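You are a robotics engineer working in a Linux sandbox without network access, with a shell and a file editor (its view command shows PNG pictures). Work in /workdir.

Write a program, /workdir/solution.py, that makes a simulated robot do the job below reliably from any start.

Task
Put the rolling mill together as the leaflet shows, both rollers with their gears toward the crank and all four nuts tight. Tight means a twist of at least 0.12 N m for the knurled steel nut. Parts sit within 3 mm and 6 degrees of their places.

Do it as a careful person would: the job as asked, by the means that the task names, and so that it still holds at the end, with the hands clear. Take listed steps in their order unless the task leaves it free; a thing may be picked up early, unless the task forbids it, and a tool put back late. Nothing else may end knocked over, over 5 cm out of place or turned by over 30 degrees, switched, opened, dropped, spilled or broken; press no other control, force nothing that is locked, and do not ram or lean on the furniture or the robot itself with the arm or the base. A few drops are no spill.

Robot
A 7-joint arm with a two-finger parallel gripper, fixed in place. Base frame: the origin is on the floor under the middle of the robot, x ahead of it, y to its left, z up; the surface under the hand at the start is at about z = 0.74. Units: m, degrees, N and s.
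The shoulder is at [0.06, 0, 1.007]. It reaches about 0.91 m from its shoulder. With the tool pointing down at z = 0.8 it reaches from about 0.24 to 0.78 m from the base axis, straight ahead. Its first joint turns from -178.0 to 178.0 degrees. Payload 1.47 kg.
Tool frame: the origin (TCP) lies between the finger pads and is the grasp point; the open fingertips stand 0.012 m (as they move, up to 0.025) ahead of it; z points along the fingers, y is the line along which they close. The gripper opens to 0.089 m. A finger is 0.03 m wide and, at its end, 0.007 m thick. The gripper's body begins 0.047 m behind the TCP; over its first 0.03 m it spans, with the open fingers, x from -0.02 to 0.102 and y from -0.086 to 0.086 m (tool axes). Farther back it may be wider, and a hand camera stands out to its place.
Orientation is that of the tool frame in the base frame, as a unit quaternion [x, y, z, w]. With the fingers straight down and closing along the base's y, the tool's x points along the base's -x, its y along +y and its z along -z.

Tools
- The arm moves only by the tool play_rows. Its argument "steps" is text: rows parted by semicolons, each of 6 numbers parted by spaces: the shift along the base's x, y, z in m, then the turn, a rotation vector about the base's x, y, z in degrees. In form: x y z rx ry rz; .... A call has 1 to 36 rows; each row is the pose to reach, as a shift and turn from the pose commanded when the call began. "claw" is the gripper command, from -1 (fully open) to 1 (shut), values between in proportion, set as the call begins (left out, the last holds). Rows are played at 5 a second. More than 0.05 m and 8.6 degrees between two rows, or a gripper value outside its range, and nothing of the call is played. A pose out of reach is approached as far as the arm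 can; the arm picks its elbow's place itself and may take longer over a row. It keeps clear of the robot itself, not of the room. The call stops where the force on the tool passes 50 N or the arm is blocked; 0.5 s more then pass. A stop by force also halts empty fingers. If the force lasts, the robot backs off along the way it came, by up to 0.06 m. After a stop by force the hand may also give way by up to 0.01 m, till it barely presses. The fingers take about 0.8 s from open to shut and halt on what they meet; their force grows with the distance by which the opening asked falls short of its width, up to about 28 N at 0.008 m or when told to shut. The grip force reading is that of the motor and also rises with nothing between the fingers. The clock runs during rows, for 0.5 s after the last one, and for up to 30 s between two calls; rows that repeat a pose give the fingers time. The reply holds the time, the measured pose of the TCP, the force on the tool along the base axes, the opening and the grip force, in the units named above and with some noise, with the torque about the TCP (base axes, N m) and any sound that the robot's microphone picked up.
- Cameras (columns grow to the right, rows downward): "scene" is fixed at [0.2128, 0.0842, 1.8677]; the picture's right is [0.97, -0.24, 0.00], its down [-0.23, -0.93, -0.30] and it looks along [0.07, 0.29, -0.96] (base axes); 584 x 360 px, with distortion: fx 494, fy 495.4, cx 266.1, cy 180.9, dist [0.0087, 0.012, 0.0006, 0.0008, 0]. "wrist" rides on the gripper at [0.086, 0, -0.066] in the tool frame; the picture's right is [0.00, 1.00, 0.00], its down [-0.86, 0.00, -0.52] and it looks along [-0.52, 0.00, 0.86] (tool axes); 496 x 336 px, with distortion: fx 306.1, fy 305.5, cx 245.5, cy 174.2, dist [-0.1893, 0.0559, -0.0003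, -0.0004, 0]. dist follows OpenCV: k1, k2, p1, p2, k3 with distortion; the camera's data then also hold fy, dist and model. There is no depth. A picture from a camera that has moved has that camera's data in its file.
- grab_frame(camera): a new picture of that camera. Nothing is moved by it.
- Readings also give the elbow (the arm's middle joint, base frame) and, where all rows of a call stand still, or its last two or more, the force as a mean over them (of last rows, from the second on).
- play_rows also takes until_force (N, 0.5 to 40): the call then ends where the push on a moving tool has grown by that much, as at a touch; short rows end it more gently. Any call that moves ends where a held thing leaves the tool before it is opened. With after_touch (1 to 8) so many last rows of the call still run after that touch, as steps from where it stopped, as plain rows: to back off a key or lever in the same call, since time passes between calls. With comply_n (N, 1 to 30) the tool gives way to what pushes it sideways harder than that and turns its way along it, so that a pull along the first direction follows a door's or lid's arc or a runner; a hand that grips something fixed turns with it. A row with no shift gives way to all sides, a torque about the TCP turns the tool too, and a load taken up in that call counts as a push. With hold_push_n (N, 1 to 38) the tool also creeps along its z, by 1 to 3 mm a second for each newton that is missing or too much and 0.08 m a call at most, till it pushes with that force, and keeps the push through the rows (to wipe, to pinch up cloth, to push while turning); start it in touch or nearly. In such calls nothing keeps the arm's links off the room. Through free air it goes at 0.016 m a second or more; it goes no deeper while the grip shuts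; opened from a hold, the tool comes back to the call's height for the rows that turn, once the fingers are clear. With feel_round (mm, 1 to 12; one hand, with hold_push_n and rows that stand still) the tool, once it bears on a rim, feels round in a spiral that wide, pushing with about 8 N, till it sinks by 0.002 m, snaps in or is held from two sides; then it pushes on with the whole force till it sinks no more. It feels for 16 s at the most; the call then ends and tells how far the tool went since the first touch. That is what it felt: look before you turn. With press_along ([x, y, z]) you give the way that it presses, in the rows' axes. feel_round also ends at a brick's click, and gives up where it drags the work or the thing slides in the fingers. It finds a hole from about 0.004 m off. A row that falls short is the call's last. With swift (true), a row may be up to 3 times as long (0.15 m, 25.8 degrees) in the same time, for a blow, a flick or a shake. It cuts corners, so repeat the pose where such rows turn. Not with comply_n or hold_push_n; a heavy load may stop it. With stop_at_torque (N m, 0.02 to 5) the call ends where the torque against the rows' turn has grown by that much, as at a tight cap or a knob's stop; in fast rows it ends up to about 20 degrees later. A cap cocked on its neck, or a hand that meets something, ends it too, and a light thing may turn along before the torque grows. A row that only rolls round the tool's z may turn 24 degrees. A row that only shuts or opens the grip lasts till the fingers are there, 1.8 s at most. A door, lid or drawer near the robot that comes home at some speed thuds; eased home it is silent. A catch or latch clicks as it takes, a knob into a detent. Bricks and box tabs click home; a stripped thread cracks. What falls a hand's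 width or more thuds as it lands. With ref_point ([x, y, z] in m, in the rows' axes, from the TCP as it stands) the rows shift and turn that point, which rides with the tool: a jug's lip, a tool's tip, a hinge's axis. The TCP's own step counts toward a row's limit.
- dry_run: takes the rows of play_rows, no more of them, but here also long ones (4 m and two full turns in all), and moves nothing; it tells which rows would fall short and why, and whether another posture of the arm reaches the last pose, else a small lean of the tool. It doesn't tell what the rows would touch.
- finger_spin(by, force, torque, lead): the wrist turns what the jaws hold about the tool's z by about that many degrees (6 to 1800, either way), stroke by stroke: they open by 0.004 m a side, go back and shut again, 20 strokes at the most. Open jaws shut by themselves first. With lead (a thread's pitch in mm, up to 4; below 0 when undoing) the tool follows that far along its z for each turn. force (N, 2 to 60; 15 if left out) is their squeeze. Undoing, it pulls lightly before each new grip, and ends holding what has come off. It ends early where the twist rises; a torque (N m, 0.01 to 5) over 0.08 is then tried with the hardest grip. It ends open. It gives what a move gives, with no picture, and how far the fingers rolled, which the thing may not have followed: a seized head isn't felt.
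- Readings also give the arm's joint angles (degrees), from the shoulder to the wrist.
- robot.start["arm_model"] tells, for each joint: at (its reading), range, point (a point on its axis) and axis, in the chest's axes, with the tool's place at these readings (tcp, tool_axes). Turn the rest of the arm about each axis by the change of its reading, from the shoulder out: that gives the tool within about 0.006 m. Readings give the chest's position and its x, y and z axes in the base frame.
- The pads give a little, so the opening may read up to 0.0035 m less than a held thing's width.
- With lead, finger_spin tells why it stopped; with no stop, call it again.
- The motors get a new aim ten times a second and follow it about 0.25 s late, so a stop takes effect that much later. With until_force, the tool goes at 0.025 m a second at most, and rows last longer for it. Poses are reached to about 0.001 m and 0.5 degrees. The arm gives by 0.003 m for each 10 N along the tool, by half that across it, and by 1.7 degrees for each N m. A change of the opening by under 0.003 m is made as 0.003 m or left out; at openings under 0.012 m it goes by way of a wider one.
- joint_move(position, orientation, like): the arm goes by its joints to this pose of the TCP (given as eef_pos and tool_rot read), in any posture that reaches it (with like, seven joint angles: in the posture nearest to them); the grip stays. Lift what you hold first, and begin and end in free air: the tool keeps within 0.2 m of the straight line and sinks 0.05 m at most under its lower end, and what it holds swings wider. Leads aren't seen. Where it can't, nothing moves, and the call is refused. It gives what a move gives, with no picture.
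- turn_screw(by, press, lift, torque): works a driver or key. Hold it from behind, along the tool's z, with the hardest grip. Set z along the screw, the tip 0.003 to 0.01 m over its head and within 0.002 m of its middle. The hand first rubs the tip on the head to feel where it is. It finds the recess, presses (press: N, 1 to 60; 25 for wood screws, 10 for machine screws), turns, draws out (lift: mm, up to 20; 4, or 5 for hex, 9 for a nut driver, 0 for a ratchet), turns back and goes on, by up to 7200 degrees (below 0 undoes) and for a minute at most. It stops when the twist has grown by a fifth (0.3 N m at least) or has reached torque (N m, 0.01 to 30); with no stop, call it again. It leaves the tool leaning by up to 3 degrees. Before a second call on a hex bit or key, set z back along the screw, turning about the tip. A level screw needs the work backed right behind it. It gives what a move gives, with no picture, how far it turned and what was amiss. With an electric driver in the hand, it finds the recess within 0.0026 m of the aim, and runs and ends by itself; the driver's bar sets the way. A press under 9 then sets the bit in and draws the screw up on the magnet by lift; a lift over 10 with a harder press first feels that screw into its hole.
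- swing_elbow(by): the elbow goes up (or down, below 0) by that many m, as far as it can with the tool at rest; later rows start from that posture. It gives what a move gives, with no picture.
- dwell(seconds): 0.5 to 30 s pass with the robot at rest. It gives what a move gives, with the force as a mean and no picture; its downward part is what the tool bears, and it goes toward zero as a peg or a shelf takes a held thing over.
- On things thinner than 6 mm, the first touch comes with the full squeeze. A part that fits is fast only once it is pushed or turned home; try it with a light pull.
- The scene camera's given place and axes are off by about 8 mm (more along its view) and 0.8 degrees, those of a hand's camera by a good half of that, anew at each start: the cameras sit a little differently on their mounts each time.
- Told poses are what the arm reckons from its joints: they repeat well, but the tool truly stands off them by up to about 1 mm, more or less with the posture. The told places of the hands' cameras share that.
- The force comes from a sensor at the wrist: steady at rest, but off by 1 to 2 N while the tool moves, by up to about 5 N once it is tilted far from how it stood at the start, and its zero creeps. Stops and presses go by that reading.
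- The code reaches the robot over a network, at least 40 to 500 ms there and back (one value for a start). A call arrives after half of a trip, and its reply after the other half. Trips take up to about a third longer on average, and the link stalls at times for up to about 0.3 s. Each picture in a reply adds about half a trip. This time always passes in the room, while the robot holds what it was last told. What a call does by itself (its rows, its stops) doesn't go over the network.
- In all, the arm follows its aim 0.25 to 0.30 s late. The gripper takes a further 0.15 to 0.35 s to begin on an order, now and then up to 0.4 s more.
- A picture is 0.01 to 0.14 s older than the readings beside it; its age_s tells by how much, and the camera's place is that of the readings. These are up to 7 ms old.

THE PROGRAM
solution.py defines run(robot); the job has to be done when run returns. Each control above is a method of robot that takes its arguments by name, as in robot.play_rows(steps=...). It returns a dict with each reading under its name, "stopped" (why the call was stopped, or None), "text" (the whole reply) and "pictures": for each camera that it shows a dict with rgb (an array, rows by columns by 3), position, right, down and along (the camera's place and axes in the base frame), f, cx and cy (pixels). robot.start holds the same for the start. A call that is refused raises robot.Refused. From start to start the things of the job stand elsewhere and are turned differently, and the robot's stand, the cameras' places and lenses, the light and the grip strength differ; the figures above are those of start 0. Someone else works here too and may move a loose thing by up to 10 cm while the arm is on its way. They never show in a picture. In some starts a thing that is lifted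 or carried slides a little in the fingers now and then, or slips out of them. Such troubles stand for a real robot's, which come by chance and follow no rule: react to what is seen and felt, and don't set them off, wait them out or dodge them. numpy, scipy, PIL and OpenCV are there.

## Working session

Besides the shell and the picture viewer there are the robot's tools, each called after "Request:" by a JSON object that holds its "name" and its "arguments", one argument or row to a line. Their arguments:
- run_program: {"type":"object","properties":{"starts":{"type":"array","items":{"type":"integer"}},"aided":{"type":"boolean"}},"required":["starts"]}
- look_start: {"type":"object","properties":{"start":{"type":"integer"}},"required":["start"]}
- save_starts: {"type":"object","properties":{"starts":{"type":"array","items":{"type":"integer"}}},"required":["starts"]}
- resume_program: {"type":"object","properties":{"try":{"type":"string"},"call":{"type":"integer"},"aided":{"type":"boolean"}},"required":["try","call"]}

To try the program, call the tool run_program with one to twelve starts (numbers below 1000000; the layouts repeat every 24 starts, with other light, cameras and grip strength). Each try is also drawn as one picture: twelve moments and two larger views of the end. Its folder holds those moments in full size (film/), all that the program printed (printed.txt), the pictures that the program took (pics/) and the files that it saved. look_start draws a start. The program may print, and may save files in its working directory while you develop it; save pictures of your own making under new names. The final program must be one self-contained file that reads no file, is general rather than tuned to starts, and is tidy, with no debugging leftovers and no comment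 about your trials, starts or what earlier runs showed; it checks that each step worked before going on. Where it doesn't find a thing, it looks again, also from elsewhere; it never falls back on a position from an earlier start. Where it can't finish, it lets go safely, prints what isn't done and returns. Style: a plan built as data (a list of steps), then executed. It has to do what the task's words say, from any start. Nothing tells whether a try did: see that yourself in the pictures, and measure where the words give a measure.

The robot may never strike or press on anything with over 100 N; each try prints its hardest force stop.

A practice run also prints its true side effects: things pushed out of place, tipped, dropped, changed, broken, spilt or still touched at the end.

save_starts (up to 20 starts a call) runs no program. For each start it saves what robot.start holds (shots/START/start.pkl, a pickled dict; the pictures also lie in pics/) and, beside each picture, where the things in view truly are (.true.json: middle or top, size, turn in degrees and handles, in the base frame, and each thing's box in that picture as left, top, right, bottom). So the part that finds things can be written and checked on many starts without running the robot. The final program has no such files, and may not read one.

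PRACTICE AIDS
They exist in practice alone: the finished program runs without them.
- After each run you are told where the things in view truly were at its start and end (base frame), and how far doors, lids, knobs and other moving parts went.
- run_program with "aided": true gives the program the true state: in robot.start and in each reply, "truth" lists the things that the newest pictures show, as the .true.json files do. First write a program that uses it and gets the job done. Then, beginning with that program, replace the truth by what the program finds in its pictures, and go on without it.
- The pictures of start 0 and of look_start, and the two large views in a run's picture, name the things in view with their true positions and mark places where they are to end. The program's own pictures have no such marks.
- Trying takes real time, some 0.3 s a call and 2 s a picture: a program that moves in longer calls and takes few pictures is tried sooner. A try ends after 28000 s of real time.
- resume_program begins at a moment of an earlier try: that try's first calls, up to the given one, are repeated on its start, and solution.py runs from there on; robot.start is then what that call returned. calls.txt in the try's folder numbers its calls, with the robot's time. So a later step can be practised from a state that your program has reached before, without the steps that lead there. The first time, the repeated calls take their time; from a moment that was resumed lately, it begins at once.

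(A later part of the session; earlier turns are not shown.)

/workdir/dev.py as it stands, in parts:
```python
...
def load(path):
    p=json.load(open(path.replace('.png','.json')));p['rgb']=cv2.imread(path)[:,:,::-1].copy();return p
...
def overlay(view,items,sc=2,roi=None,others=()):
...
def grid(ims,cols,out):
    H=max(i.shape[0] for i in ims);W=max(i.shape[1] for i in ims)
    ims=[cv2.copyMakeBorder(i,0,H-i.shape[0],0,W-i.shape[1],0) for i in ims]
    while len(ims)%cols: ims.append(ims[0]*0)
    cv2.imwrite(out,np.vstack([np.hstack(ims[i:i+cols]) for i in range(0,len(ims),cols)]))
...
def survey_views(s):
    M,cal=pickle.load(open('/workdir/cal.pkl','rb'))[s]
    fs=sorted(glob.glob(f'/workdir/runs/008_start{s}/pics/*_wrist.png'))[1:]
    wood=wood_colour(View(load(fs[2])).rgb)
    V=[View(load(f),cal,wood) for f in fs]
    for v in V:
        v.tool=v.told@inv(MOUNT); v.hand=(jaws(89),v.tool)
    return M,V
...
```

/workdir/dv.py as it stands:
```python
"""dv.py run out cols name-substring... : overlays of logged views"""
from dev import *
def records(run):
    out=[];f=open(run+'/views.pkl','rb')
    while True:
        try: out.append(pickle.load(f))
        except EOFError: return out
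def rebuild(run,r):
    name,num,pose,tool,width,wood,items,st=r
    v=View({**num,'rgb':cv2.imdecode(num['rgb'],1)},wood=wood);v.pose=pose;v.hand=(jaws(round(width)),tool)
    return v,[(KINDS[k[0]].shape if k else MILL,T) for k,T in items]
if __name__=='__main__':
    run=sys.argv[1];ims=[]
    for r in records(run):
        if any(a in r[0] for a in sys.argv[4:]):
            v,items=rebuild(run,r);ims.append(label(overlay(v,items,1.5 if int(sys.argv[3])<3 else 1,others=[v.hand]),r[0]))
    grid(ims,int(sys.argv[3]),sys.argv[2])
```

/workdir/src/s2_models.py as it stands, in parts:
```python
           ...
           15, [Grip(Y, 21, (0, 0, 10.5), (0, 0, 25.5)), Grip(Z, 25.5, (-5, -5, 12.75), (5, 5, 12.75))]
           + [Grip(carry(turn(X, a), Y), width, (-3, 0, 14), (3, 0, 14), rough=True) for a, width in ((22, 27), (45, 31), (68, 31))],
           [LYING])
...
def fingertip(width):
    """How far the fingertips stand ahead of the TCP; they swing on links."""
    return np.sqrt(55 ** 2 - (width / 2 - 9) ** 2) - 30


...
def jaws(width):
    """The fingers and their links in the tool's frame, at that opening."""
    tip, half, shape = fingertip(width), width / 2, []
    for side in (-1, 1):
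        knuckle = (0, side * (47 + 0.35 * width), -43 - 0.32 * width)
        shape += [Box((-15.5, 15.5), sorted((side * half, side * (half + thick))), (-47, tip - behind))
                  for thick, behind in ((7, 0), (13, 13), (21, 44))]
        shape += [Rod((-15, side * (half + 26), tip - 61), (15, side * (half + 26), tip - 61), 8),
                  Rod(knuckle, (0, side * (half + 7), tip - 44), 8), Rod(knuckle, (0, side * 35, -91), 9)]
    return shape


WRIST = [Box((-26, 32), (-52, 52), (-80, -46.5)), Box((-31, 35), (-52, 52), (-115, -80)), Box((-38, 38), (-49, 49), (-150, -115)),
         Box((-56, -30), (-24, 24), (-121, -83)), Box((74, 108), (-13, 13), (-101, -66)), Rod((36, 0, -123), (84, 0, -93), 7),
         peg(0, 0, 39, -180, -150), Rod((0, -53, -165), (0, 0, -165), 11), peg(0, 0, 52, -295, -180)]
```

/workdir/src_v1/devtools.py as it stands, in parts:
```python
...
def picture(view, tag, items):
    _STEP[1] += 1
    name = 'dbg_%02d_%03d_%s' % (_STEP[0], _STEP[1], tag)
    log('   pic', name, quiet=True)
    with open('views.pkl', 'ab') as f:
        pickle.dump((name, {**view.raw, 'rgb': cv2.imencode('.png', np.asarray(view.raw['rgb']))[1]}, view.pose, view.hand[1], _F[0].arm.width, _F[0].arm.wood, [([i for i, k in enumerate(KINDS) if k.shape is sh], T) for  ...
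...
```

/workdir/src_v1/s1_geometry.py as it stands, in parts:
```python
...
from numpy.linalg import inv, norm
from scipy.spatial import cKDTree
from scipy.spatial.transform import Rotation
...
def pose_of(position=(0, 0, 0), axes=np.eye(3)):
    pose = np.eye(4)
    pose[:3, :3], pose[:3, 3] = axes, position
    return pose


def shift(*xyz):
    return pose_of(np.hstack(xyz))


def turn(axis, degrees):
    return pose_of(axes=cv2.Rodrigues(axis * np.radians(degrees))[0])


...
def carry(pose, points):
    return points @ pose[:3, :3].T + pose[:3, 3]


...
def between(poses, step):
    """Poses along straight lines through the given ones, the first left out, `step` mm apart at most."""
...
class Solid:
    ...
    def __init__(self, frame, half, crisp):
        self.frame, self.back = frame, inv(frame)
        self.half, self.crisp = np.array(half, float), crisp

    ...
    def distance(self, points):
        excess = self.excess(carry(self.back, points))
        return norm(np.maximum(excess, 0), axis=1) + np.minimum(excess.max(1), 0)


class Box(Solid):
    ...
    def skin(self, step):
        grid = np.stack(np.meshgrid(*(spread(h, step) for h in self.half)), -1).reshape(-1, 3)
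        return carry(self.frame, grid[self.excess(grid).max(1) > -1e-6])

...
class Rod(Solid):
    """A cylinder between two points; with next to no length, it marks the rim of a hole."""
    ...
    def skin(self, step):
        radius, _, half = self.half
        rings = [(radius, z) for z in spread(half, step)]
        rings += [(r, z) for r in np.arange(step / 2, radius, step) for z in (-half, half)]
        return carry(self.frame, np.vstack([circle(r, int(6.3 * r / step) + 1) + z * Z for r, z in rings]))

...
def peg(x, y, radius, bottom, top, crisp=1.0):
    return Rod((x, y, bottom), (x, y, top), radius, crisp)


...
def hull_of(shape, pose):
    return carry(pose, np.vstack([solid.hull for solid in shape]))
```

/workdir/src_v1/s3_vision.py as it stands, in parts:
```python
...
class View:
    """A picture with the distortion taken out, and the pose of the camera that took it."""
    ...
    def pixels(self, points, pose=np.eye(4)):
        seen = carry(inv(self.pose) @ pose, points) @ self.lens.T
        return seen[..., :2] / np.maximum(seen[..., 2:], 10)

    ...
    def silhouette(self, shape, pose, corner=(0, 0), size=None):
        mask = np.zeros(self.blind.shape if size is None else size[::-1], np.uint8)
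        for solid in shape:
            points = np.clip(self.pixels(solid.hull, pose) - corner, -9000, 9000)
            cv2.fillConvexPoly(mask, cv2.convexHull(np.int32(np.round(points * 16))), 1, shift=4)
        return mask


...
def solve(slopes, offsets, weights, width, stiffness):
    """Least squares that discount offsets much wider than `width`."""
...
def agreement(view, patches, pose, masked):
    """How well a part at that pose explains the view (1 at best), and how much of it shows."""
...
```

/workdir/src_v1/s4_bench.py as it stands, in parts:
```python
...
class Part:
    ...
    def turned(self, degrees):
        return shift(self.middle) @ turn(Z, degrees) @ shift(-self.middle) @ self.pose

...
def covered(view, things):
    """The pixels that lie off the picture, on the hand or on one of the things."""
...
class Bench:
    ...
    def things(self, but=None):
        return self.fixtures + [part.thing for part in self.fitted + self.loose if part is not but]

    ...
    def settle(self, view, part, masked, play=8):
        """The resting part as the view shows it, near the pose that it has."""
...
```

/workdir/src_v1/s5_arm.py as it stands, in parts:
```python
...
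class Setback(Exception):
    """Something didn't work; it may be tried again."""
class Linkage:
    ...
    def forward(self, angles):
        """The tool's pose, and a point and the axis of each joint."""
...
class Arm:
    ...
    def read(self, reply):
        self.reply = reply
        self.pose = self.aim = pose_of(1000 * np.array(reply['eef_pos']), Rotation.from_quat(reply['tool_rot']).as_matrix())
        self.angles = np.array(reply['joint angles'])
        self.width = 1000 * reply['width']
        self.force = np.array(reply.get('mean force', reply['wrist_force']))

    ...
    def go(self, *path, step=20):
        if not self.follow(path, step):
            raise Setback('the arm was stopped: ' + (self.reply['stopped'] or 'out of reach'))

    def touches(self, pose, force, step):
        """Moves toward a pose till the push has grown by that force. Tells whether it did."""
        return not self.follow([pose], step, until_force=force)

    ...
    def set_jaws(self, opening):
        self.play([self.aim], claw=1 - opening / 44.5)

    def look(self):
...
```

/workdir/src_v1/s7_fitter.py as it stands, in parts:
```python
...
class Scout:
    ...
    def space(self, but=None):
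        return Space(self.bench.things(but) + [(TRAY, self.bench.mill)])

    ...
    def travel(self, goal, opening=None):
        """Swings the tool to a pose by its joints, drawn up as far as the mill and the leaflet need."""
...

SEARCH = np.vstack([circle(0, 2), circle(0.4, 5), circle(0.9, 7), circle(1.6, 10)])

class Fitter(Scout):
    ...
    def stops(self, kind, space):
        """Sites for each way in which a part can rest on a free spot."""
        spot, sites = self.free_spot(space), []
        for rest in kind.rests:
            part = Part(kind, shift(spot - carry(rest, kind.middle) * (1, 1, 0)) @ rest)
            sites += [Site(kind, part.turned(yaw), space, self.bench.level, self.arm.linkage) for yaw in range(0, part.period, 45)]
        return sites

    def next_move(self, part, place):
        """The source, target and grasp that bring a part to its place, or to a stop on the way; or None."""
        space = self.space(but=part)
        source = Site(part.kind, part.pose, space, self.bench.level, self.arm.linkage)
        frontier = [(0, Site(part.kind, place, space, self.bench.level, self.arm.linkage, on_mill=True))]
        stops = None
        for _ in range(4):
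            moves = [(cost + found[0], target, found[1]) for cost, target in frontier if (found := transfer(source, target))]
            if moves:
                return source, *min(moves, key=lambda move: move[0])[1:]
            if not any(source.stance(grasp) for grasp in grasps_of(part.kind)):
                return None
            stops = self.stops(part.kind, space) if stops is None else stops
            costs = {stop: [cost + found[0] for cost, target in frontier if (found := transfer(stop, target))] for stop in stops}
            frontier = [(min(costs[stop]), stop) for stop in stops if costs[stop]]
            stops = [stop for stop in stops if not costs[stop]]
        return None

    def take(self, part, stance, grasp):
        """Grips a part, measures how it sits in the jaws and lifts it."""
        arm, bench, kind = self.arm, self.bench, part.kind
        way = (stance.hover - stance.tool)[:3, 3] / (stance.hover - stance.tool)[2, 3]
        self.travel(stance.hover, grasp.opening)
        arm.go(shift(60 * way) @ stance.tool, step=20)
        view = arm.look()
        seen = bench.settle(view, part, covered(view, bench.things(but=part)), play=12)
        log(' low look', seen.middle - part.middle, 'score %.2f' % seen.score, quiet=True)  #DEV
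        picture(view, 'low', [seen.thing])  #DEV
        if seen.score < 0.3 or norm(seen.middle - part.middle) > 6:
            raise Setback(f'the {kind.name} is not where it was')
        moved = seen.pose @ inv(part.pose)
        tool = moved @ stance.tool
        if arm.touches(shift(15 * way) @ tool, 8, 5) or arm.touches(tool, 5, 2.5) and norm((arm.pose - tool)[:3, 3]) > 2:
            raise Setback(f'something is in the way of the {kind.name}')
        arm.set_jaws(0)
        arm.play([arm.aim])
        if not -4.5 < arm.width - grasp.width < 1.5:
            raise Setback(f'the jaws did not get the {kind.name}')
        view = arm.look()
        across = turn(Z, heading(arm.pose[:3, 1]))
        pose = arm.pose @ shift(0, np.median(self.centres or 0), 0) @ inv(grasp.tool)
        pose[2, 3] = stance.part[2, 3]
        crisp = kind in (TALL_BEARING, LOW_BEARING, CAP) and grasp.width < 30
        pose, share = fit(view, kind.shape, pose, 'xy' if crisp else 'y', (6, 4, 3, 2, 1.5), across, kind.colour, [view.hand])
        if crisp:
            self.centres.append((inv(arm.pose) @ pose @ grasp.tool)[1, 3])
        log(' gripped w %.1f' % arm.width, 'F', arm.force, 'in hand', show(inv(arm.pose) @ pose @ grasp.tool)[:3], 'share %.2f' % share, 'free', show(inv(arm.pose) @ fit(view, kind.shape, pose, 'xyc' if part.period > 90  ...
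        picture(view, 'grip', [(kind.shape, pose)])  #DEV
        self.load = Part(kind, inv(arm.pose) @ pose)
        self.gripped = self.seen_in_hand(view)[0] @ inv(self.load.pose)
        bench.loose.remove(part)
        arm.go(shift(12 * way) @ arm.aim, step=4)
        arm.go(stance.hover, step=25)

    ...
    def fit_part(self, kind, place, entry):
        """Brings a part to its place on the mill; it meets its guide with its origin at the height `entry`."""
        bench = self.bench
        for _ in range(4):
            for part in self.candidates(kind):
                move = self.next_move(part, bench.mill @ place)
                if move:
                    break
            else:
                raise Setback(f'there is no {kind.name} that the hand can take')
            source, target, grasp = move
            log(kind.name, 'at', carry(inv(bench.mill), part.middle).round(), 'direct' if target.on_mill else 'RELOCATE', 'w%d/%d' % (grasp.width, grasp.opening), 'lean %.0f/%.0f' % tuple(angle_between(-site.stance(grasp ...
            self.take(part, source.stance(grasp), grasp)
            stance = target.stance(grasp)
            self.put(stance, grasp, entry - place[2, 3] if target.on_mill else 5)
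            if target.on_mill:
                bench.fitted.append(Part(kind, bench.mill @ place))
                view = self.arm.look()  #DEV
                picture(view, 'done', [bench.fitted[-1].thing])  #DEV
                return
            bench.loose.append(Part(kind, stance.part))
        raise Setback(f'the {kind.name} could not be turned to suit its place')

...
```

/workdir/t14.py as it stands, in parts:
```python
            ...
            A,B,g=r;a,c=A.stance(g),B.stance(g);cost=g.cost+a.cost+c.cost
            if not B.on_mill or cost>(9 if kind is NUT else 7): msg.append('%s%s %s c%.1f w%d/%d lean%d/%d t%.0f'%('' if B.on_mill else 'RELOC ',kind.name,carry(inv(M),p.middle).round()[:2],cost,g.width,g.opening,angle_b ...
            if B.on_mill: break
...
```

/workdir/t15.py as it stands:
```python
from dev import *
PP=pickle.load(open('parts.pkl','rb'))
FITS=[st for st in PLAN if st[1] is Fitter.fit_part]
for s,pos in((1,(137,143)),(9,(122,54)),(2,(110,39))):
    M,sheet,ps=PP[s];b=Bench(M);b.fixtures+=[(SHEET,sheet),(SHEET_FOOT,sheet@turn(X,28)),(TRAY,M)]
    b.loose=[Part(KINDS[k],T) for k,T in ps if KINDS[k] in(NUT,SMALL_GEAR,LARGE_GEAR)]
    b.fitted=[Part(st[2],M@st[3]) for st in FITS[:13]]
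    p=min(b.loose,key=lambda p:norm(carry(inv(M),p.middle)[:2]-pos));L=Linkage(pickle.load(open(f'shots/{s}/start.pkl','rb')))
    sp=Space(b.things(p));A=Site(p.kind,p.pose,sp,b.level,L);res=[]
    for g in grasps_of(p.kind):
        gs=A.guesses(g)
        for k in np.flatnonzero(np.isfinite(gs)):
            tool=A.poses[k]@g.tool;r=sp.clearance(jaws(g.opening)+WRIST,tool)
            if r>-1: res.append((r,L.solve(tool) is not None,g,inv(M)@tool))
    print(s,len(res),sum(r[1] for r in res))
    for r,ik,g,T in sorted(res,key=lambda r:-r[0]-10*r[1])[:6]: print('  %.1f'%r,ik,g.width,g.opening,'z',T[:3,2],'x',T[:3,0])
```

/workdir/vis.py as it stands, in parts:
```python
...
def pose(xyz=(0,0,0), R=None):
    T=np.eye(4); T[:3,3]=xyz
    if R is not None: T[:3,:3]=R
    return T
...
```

View /workdir/v/a.png

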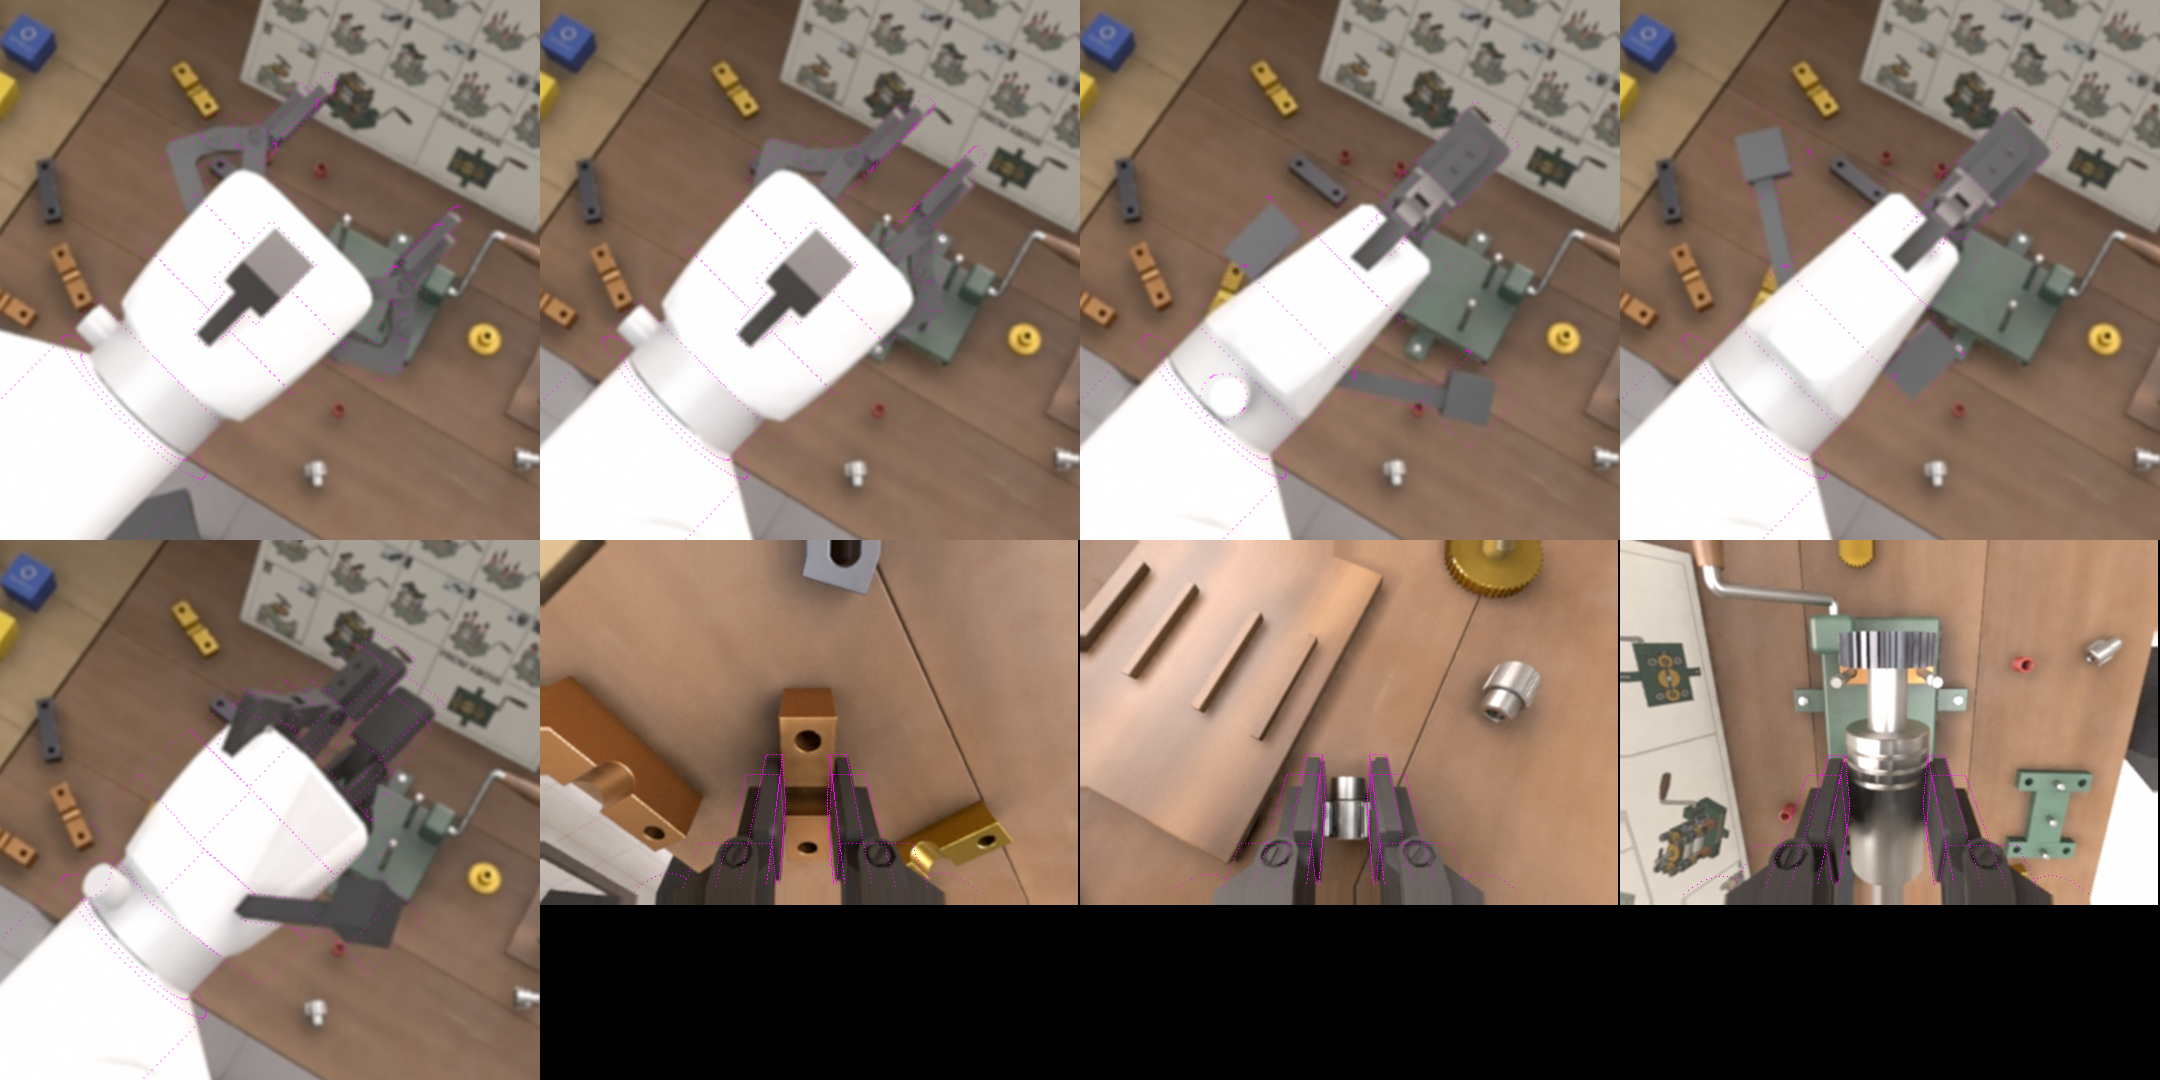

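```bash
cd /workdir && python - <<'E'
p='src/s2_models.py';s=open(p).read()
s=s.replace("""for thick, behind in ((7, 0), (13, 13), (21, 44))]
        shape += [Rod((-15, side * (half + 26), tip - 61), (15, side * (half + 26), tip - 61), 8),
                  Rod(knuckle, (0, side * (half + 7), tip - 44), 8), Rod(knuckle, (0, side * 35, -91), 9)]""","""for thick, behind in ((7, 0), (13, 13), (21, 39))]
        shape += [Rod(knuckle, (0, side * (half + 11), tip - 45), 9), Rod(knuckle, (0, side * 35, -91), 9)]""")
open(p,'w').write(s)
E
cat > t16.py <<'E'
from dv import *
H=pickle.load(open('runs/013_start0/hand.pkl','rb'));ims=[]
def sil(v,shape,T,sc,roi=None):
    im=overlay(v,[],sc);m=cv2.resize(v.silhouette(shape,T),None,fx=sc,fy=sc,interpolation=0)
    cv2.drawContours(im,cv2.findContours(m,cv2.RETR_LIST,1)[0],-1,(255,0,255),1)
    return im if roi is None else cv2.getRectSubPix(im,(roi[2]*sc,roi[3]*sc),(roi[0]*sc,roi[1]*sc))
for roll,w,T,pic in H[:3]:
    v=View(pic);v.pose=v.pose.copy()
    d=H[0][2][:3,:3]@np.array([0,-7.3,-5.5]);v.pose[:3,3]-=d
    c=v.pixels(np.array([0,0,-70.]),T)
    ims.append(sil(v,jaws(round(w))+WRIST,T,2,roi=(c[0],c[1],270,220)))
R=records('runs/012_start0')
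for i in (1,10):
    v,items=rebuild('',R[i]);ims.append(sil(v,*v.hand,0.93))
v=survey_views(0)[1][9];ims.append(sil(v,*v.hand,0.93))
grid(ims,3,'v/a.png')
E
python t16.py; python t15.py
```

```text
1 376 0
  8.0 False 25.5 33.5 z [-0.85 -0.15 -0.5 ] x [-0.49 -0.09  0.87]
  8.0 False 25.5 30.0 z [-0.85 -0.15 -0.5 ] x [-0.49 -0.09  0.87]
  8.0 False 25.5 33.5 z [-0.85 -0.15 -0.5 ] x [-0.49 -0.09  0.87]
  8.0 False 25.5 30.0 z [-0.85 -0.15 -0.5 ] x [-0.49 -0.09  0.87]
  8.0 False 25.5 33.5 z [-0.85 -0.15 -0.5 ] x [-0.49 -0.09  0.87]
  8.0 False 25.5 30.0 z [-0.85 -0.15 -0.5 ] x [-0.49 -0.09  0.87]
9 11 11
  2.8 True 31 35.5 z [-0.45  0.22 -0.87] x [ 0.78 -0.38 -0.5 ]
  2.3 True 31 35.5 z [ 0.04  0.18 -0.98] x [ 0.92 -0.39 -0.03]
  1.7 True 31 40.3 z [-0.45  0.22 -0.87] x [ 0.78 -0.38 -0.5 ]
  1.3 True 31 40.3 z [ 0.04  0.18 -0.98] x [ 0.92 -0.39 -0.03]
  -0.1 True 31 35.5 z [ 0.04  0.18 -0.98] x [ 0.92 -0.39 -0.03]
  -0.5 True 31 40.3 z [ 0.04  0.18 -0.98] x [ 0.92 -0.39 -0.03]
2 116 108
  8.0 True 17.2 25.2 z [-0.25  0.07 -0.97] x [ 0.93 -0.25 -0.26]
  8.0 True 17.2 21.7 z [-0.25  0.07 -0.97] x [ 0.93 -0.25 -0.26]
  8.0 True 17.2 25.2 z [-0.25  0.07 -0.97] x [ 0.93 -0.25 -0.26]
  8.0 True 17.2 21.7 z [-0.25  0.07 -0.97] x [ 0.93 -0.25 -0.26]
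  8.0 True 17.2 25.2 z [-0.25  0.07 -0.97] x [-0.93  0.25  0.26]
  8.0 True 17.2 21.7 z [-0.25  0.07 -0.97] x [-0.93  0.25  0.26]
```

View /workdir/v/a.png

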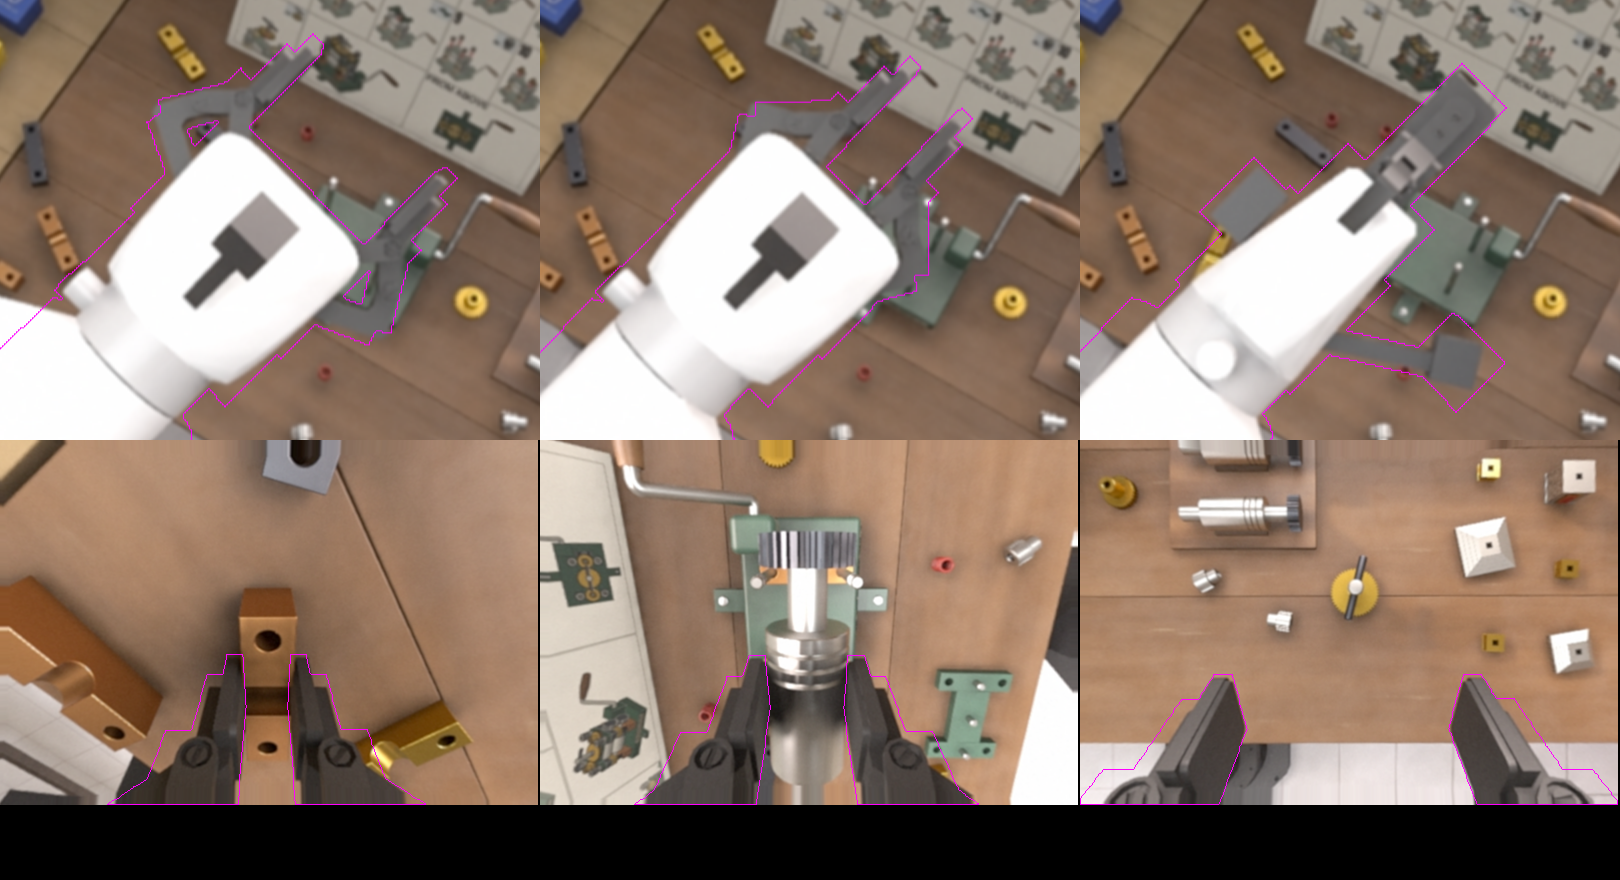

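```bash
cd /workdir && cat > src/s6_grasp.py <<'E'


# ---------------------------------------------------------------------- choosing a grasp

SAFE_HEIGHT = 168


@dataclass(eq=False)
class Grasp:
    """The tool's pose in a part's frame, and the jaws' width when shut and when open."""
    tool: np.ndarray
    width: float
    opening: float
    cost: float
    rough: bool

    @property
    def hand(self):
        return WRIST + jaws(self.opening)


@dataclass(eq=False)
class Stance:
    """Where the tool takes or leaves a part; it comes down from `hover` by way of `via`, and goes back so."""
    part: np.ndarray
    tool: np.ndarray
    via: np.ndarray
    hover: np.ndarray
    cost: float


class Space:
    """The surfaces of things, to keep clear of."""

    def __init__(self, things):
        self.tree = cKDTree(np.vstack([carry(pose, solid.cloud) for shape, pose in things for solid in shape]))

    def clearance(self, shape, pose, enough=5):
        least, back = enough, inv(pose)
        middles = carry(pose, np.array([solid.frame[:3, 3] for solid in shape]))
        for solid, middle, gap in zip(shape, middles, self.tree.query(middles)[0]):
            if least > 0 and gap < solid.radius + least:
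                near = self.tree.data[self.tree.query_ball_point(middle, solid.radius + least)]
                least = min(least, solid.distance(carry(back, near)).min())
        return least


@functools.cache
def surface_of(kind):
    return Space([(kind.shape, np.eye(4))])


@functools.cache
def grasps_of(kind):
    """All sound ways to hold a kind of part: from any side, deep or shallow, on or off its middle."""
    grasps = []
    for rank, grip in enumerate(kind.grips):
        patch = Box(*zip(grip.low, grip.high))
        points, tip = patch.skin(1), fingertip(grip.width)
        facing = pose_of(patch.frame[:3, 3], Rotation.align_vectors([grip.axis], [Y])[0].as_matrix())
        opening = min(grip.width + max(8, 0.3 * grip.width), 88)
        for angle, aside, deep in itertools.product(range(0, 360, 15), (0, -5, 5, -11, 11, -17, 17, -25, 25), (-8, -3, 0, 2, 4, 6, 9, 12)):
            tool = facing @ turn(Y, angle) @ shift(aside, 0, deep - tip)
            held = carry(inv(tool), points)[:, ::2] - (0, tip)
            held = held[(abs(held[:, 0]) < 14.5) & (held[:, 1] < -0.5) & (held[:, 1] > -32)]
            if len(held) == 0 or norm(np.ptp(held, axis=0)) < 4.5 or held[:, 1].min() > -4:
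                continue
            lever = norm(carry(inv(tool), kind.middle)[::2] - (0, tip) - held.mean(0))
            cost = 12 / norm(np.ptp(held, axis=0)) + 8 / -held[:, 1].min() + (lever / 18) ** 2 + abs(aside) / 25
            cost += 1.5 * bool(rank) + 4 * grip.rough
            if surface_of(kind).clearance(WRIST + jaws(opening), tool @ shift(0, 0, tip - fingertip(opening))) > 1:
                grasps += [Grasp(tool, grip.width, opening, cost, grip.rough),
                           Grasp(tool, grip.width, grip.width + 4.5, cost + 2, grip.rough)]
    return grasps


@functools.cache
def hand_corners(width, opening):
    points = hull_of(jaws(width) + jaws(opening) + WRIST, np.eye(4))
    return points[ConvexHull(points).vertices]


class Site:
    """A place where a part is taken from or put; it tells how the arm can hold the part there.

    Its role is 'source', 'stop' (on the table, on the way) or 'seat' (on the mill).
    """

    def __init__(self, role, kind, pose, space, level, linkage):
        self.role, self.kind, self.space, self.level, self.linkage = role, kind, space, level, linkage
        self.poses = np.array([pose @ turn(Z, angle) for angle in range(0, 360, kind.symmetry)])
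        self.guesses, self.stance = functools.cache(self.guesses), functools.cache(self.stance)

    def guesses(self, grasp):
        """A least cost for each of the part's like poses, from the tool's lean and heading alone."""
        tools = self.poses @ grasp.tool
        lean = np.degrees(np.arccos(np.clip(-tools[:, 2, 2], -1, 1)))
        outward = (tools[:, :2, 3] - self.linkage.shoulder[:2]) / norm(tools[0, :2, 3] - self.linkage.shoulder[:2])
        lowest = (tools[:, 2, :3] @ hand_corners(grasp.width, grasp.opening).T).min(1) + tools[:, 2, 3]
        costs = (lean / 35) ** 2 + 8 * tools[:, 2, 1] ** 2 + 0.3 * (1 - (tools[:, :2, 0] * outward).sum(1))
        allowed = (lean < 92) & (lowest > self.level + 1.4) & (not (grasp.rough and self.role == 'seat'))
        return np.where(allowed, costs, np.inf)

    def stance(self, grasp):
        """The best stance for a grasp, or None."""
        best, guesses = None, self.guesses(grasp)
        for k in np.argsort(guesses):
            if guesses[k] >= (best.cost - 0.1 if best else np.inf):
                break
            stance = self.try_stance(grasp, self.poses[k], guesses[k])
            if stance and (not best or stance.cost < best.cost):
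                best = stance
        return best

    def try_stance(self, grasp, part, cost):
        for drop in range(0, 28, 3) if self.role == 'seat' and self.kind.slides else (0,):
            tool = shift(0, 0, drop) @ part @ grasp.tool
            room = self.space.clearance(grasp.hand, tool)
            if room > (1.5 if self.role == 'seat' else 0.8):
                break
        else:
            return None
        angles = self.posture(tool)
        if angles is None:
            return None
        cost += drop / 12 + max(abs(angles[6]) - 140, 0) / 30 + max(30 - angles[5], 0) / 20
        rise = self.level + SAFE_HEIGHT - min(hull_of(grasp.hand, tool)[:, 2].min(), hull_of(self.kind.shape, part)[:, 2].min() + drop)
        ways = [min(60, rise) * Z]
        if self.role == 'source':
            level_x = np.cross(tool[:3, 1], Z)
            ways += [-length * tool[:3, 2] + 5 * Z for length in (55, 110)]
            ways += [length * level_x + 8 * Z for length in (-30, 30, -60, 60)]
        for rank, way in enumerate(ways):
            via, hover = shift(way), shift(way[:2], rise)
            steps = between([np.eye(4), via], 8) + between([via, hover], 15)
            least = self.room_along(grasp, part, tool, steps)
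            if least > 0.8 and self.posture(via @ tool) is not None and self.posture(hover @ tool) is not None:
                return Stance(part, tool, via @ tool, hover @ tool, cost + 3 * max(1 - min(room, least) / 4, 0) + min(rank, 1))
        return None

    def posture(self, tool):
        """Joint angles for a pose, or None where there are none or the forearm would come too near to something."""
        angles = self.linkage.solve(tool)
        if angles is None:
            return None
        joints = self.linkage.forward(angles)[1]
        forearm = np.linspace(joints[3], joints[5], 8)
        return angles if min(self.space.tree.query(forearm)[0].min(), forearm[-1, 2] - self.level) > 75 else None

    def room_along(self, grasp, part, tool, steps):
        """The least room that the hand has on its way out; none if the part itself would catch."""
        least = np.inf
        snug = min(self.space.clearance(self.kind.shape, shift(0, 0, 8) @ part) - 0.5, 1)
        for step in steps:
            least = min(least, self.space.clearance(grasp.hand, step @ tool))
            if least < 0.8 or surface_of(self.kind).clearance(jaws(grasp.opening), grasp.tool @ inv(tool) @ step @ tool, 1) < 0.5:
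                return 0
            if self.role == 'source' and self.space.clearance(self.kind.shape, step @ part, 2) < snug:
                return 0
        return least


def transfer(source, target):
    """The cheapest grasp that suits both sites, as (cost, grasp), or None."""
    grasps = grasps_of(source.kind)
    bounds = [grasp.cost + source.guesses(grasp).min() + target.guesses(grasp).min() for grasp in grasps]
    best = None
    for k in np.argsort(bounds):
        if bounds[k] >= (best[0] - 0.3 if best else np.inf):
            break
        if source.stance(grasps[k]) and target.stance(grasps[k]):
            cost = grasps[k].cost + source.stance(grasps[k]).cost + target.stance(grasps[k]).cost
            if not best or cost < best[0]:
                best = cost, grasps[k]
    return best
E
python - <<'E'
p='src/s1_geometry.py';s=open(p).read()
s=s.replace("from scipy.spatial import cKDTree","from scipy.spatial import ConvexHull, cKDTree")
s=s.replace("self.half, self.crisp = np.array(half, float), crisp","self.half, self.radius, self.crisp = np.array(half, float), norm(half), crisp")
open(p,'w').write(s)
p='src/s2_models.py';s=open(p).read()
s=s.replace("for a, width in ((22, 27), (45, 31), (68, 31))]","for a, width in ((15, 25), (30, 29), (45, 31), (60, 31), (75, 30))]")
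s=s.replace("peg(0, 0, 52, -295, -180)]","peg(0, 0, 56, -295, -185)]").replace("peg(0, 0, 39, -180, -150)","peg(0, 0, 39, -185, -150)")
open(p,'w').write(s)
p='src/s7_fitter.py';s=open(p).read()
s=s.replace("Site(kind, part.turned(yaw), space,","Site('stop', kind, part.turned(yaw), space,")
s=s.replace("Site(part.kind, part.pose, space,","Site('source', part.kind, part.pose, space,")
s=s.replace("Site(part.kind, place, space, self.bench.level, self.arm.linkage, on_mill=True)","Site('seat', part.kind, place, space, self.bench.level, self.arm.linkage)")
s=s.replace("target.on_mill","target.role == 'seat'")
open(p,'w').write(s)
s=open('t14.py').read().replace("B.on_mill","(B.role=='seat')");open('t14.py','w').write(s)
E
export OMP_NUM_THREADS=1; (python t14.py 1 2 3 4 > v/o1.txt 2>&1 & python t14.py 7 8 9 10 > v/o2.txt 2>&1; wait); cat v/o1.txt v/o2.txt
```

```text
[1916, 1296, 7248, 6580, 5684, 5924, 262, 1754, 8180]
1 | 70s | nut [137. 143.] c16.1 w21/29 lean15/-89 t1
2 | 60s | nut [148. -33.] c9.2 w21/29 lean0/-89 t1 | small gear [298. 249.] c8.1 w17/25 lean45/45 t2
3 | 246s | RELOC nut [399. -35.] c4.9 w25/33 lean0/0 t185
4 | 65s
[1916, 1296, 7248, 6580, 5684, 5924, 262, 1754, 8180]
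7 | 146s | RELOC nut [181.  81.] c4.0 w25/33 lean15/0 t83 | nut [272. 162.] c11.7 w21/29 lean15/90 t1
8 | 83s | tall bearing [-26. 112.] c7.3 w80/88 lean15/15 t15 | nut [310. -63.] c10.6 w21/29 lean15/90 t2
9 | 65s | RELOC nut [122.  54.] c12.2 w31/40 lean-14/-7 t9 | nut [  12. -232.] c10.5 w21/29 lean15/-89 t1
10 | 52s | tall bearing [-68.  87.] c10.2 w80/88 lean-14/-14 t4
```

```bash
cd /workdir && OMP_NUM_THREADS=1 python -m cProfile -o v/p.prof t14.py 7 && python -c "
import pstats;pstats.Stats('v/p.prof').sort_stats('cumtime').print_stats(22)" | cut -c1-150 | tail -26
```

```text
[1916, 1296, 7248, 6580, 5684, 5924, 262, 1754, 8180]
7 | 174s | RELOC nut [181.  81.] c4.0 w25/33 lean15/0 t94 | nut [272. 162.] c11.7 w21/29 lean15/90 t2

   ncalls  tottime  percall  cumtime  percall filename:lineno(function)
    384/1    0.005    0.000  187.708  187.708 {built-in method builtins.exec}
        1    0.002    0.002  187.708  187.708 t14.py:1(<module>)
       21    0.005    0.000  173.657    8.269 all.py:1157(next_move)
       37    0.500    0.014  173.324    4.684 all.py:971(transfer)
     8179    0.236    0.000  163.031    0.020 all.py:912(stance)
    42817    0.669    0.000  162.709    0.004 all.py:923(try_stance)
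   289418   71.505    0.000  101.512    0.000 all.py:846(clearance)
    22322   10.821    0.000   61.225    0.003 all.py:949(posture)
     6159    0.910    0.000   60.696    0.010 all.py:958(room_along)
    22322    3.434    0.000   46.580    0.002 all.py:723(solve)
   137047    6.465    0.000   21.309    0.000 all.py:712(forward)
   381060    2.356    0.000   16.200    0.000 all.py:101(distance)
   111049    4.286    0.000   14.232    0.000 all.py:41(rotation_vector)
        9    1.181    0.131   13.502    1.500 all.py:861(grasps_of)
  1088294    2.475    0.000   12.933    0.000 all.py:32(turn)
  3879451   12.675    0.000   12.675    0.000 {method 'reduce' of 'numpy.ufunc' objects}
   259824    5.724    0.000    9.000    0.000 all.py:902(guesses)
  2108462    8.232    0.000    8.232    0.000 all.py:45(carry)
  1088294    6.658    0.000    6.658    0.000 {Rodrigues}
   458198    0.250    0.000    5.468    0.000 {method 'max' of 'numpy.ndarray' objects}
```

```bash
cd /workdir && python - <<'E'
p='src/s6_grasp.py';s=open(p).read()
s=s.replace("self.tree = cKDTree(np.vstack([carry(pose, solid.cloud) for shape, pose in things for solid in shape]))","points = np.vstack([carry(pose, solid.cloud) for shape, pose in things for solid in shape])\n        self.tree = cKDTree(points, leafsize=32, balanced_tree=False, compact_nodes=False)")
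old=s[s.index("        least, back = enough, inv(pose)"):s.index("        return least\n\n\n@functools.cache\ndef surface_of")]
new='''        least, back = enough, inv(pose)
        middles = carry(pose, np.array([solid.frame[:3, 3] for solid in shape]))
        for solid, middle in zip(shape, middles):
            near = self.tree.query_ball_point(middle, solid.radius + least, return_sorted=False)
            if near:
                least = min(least, solid.distance(carry(back, self.tree.data[near])).min())
            if least < 0:
                break
'''
s=s.replace(old,new)
s=s.replace("min(self.space.tree.query(forearm)[0].min(), forearm[-1, 2] - self.level) > 75","min(*self.space.tree.query(forearm, distance_upper_bound=76)[0], forearm[-1, 2] - self.level) > 75")
old=s[s.index("def transfer("):]
new='''def transfer(source, target, limit):
    """The cheapest grasp, under a limit, that suits both sites: (cost, grasp), or None."""
    grasps = grasps_of(source.kind)
    bounds = [grasp.cost + source.guesses(grasp).min() + target.guesses(grasp).min() for grasp in grasps]
    best = None
    for k in np.argsort(bounds):
        if bounds[k] >= limit - 0.3:
            break
        if source.stance(grasps[k]) and target.stance(grasps[k]):
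            cost = grasps[k].cost + source.stance(grasps[k]).cost + target.stance(grasps[k]).cost
            if cost < limit:
                best, limit = (cost, grasps[k]), cost
    return best
'''
s=s.replace(old,new);open(p,'w').write(s)
p='src/s7_fitter.py';s=open(p).read()
old=s[s.index("    def next_move("):s.index("    def take(")]
new='''    def next_move(self, part, place):
        """The source, target and grasp that bring a part to its place, or to a stop on the way; or None."""
        space = self.space(but=part)
        source = Site('source', part.kind, part.pose, space, self.bench.level, self.arm.linkage)
        frontier = [(0, Site('seat', part.kind, place, space, self.bench.level, self.arm.linkage))]
        stops, targets = self.stops(part.kind, space), []
        for _ in range(3):
            if move := cheapest(source, frontier, FAIR_COST):
                return source, *move[1:]
            targets += frontier
            onward = {stop: cheapest(stop, frontier, FAIR_COST) for stop in stops}
            frontier = [(move[0], stop) for stop, move in onward.items() if move]
            stops = [stop for stop in stops if not onward[stop]]
        move = cheapest(source, targets + frontier, 3 * FAIR_COST)
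        return move and (source, *move[1:])

'''
s=s.replace(old,new)
old=s[s.index("        way = (stance.hover - stance.tool)"):s.index("        arm.set_jaws(0)")]
new='''        self.travel(stance.hover, grasp.opening)
        if arm.touches(stance.via, 10, 5):
            raise Setback(f'something is in the way to the {kind.name}')
        view = arm.look()
        masked = covered(view, bench.things(but=part))
        moved = np.eye(4)
        if agreement(view, kind.patches, part.pose, masked)[1] > 0.6:
            seen = bench.settle(view, part, masked, play=12)
            log(' low look', seen.middle - part.middle, 'score %.2f' % seen.score, quiet=True)  #DEV
            picture(view, 'low', [seen.thing])  #DEV
            if seen.score < 0.3 or norm(seen.middle - part.middle) > 6:
                raise Setback(f'the {kind.name} is not where it was')
            moved = seen.pose @ inv(part.pose)
        tool = moved @ stance.tool
        near = between([tool, stance.via], 14)[0]
        if arm.touches(near, 8, 5) or arm.touches(tool, 5, 2.5) and norm((arm.pose - tool)[:3, 3]) > 2:
            raise Setback(f'something is in the way of the {kind.name}')
'''
s=s.replace(old,new)
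s=s.replace("        if not -4.5 < arm.width - grasp.width < 1.5:","        if not -4.5 - 9 * grasp.rough < arm.width - grasp.width < 1.5 + 6 * grasp.rough:")
s=s.replace("""        arm.go(shift(12 * way) @ arm.aim, step=4)
        arm.go(stance.hover, step=25)""","""        arm.go(shift(0, 0, 4) @ arm.aim, near, step=4)
        arm.go(stance.via, stance.hover)""")
s=s.replace("SEARCH = np.vstack(","FAIR_COST = 12.5\nSEARCH = np.vstack(")
open(p,'w').write(s)
open('src/s6_grasp.py','a').write('''

def cheapest(source, targets, limit):
    """Of targets given with their onward costs, the best to go to: (whole cost, target, grasp), or None."""
    moves = [(onward + found[0], target, found[1]) for onward, target in targets if (found := transfer(source, target, limit))]
    return min(moves, key=lambda move: move[0], default=None)
''')
E
export OMP_NUM_THREADS=1; (python t14.py 1 2 3 4 > v/o1.txt 2>&1 & python t14.py 7 8 9 10 > v/o2.txt 2>&1; wait); cat v/o1.txt v/o2.txt
```

```text
[1916, 1296, 7248, 6580, 5684, 5924, 262, 1754, 8180]
1 | 45s | RELOC nut [137. 143.] c9.3 w21/29 lean15/0 t5
2 | 36s | nut [148. -33.] c9.2 w21/29 lean0/-89 t1 | small gear [298. 249.] c8.1 w17/25 lean45/45 t1
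3 | 101s | RELOC nut [399. -35.] c4.9 w25/33 lean0/0 t67
4 | 40s
[1916, 1296, 7248, 6580, 5684, 5924, 262, 1754, 8180]
7 | 77s | RELOC nut [181.  81.] c4.0 w25/33 lean15/0 t36 | nut [272. 162.] c11.7 w21/29 lean15/90 t1
8 | 53s | tall bearing [-26. 112.] c7.3 w80/88 lean15/15 t11 | nut [310. -63.] c10.6 w21/29 lean15/90 t1
9 | 43s | RELOC nut [122.  54.] c12.2 w31/40 lean-14/-7 t6 | nut [  12. -232.] c10.5 w21/29 lean15/-89 t1
10 | 34s | tall bearing [-68.  87.] c10.2 w80/88 lean-14/-14 t3
```

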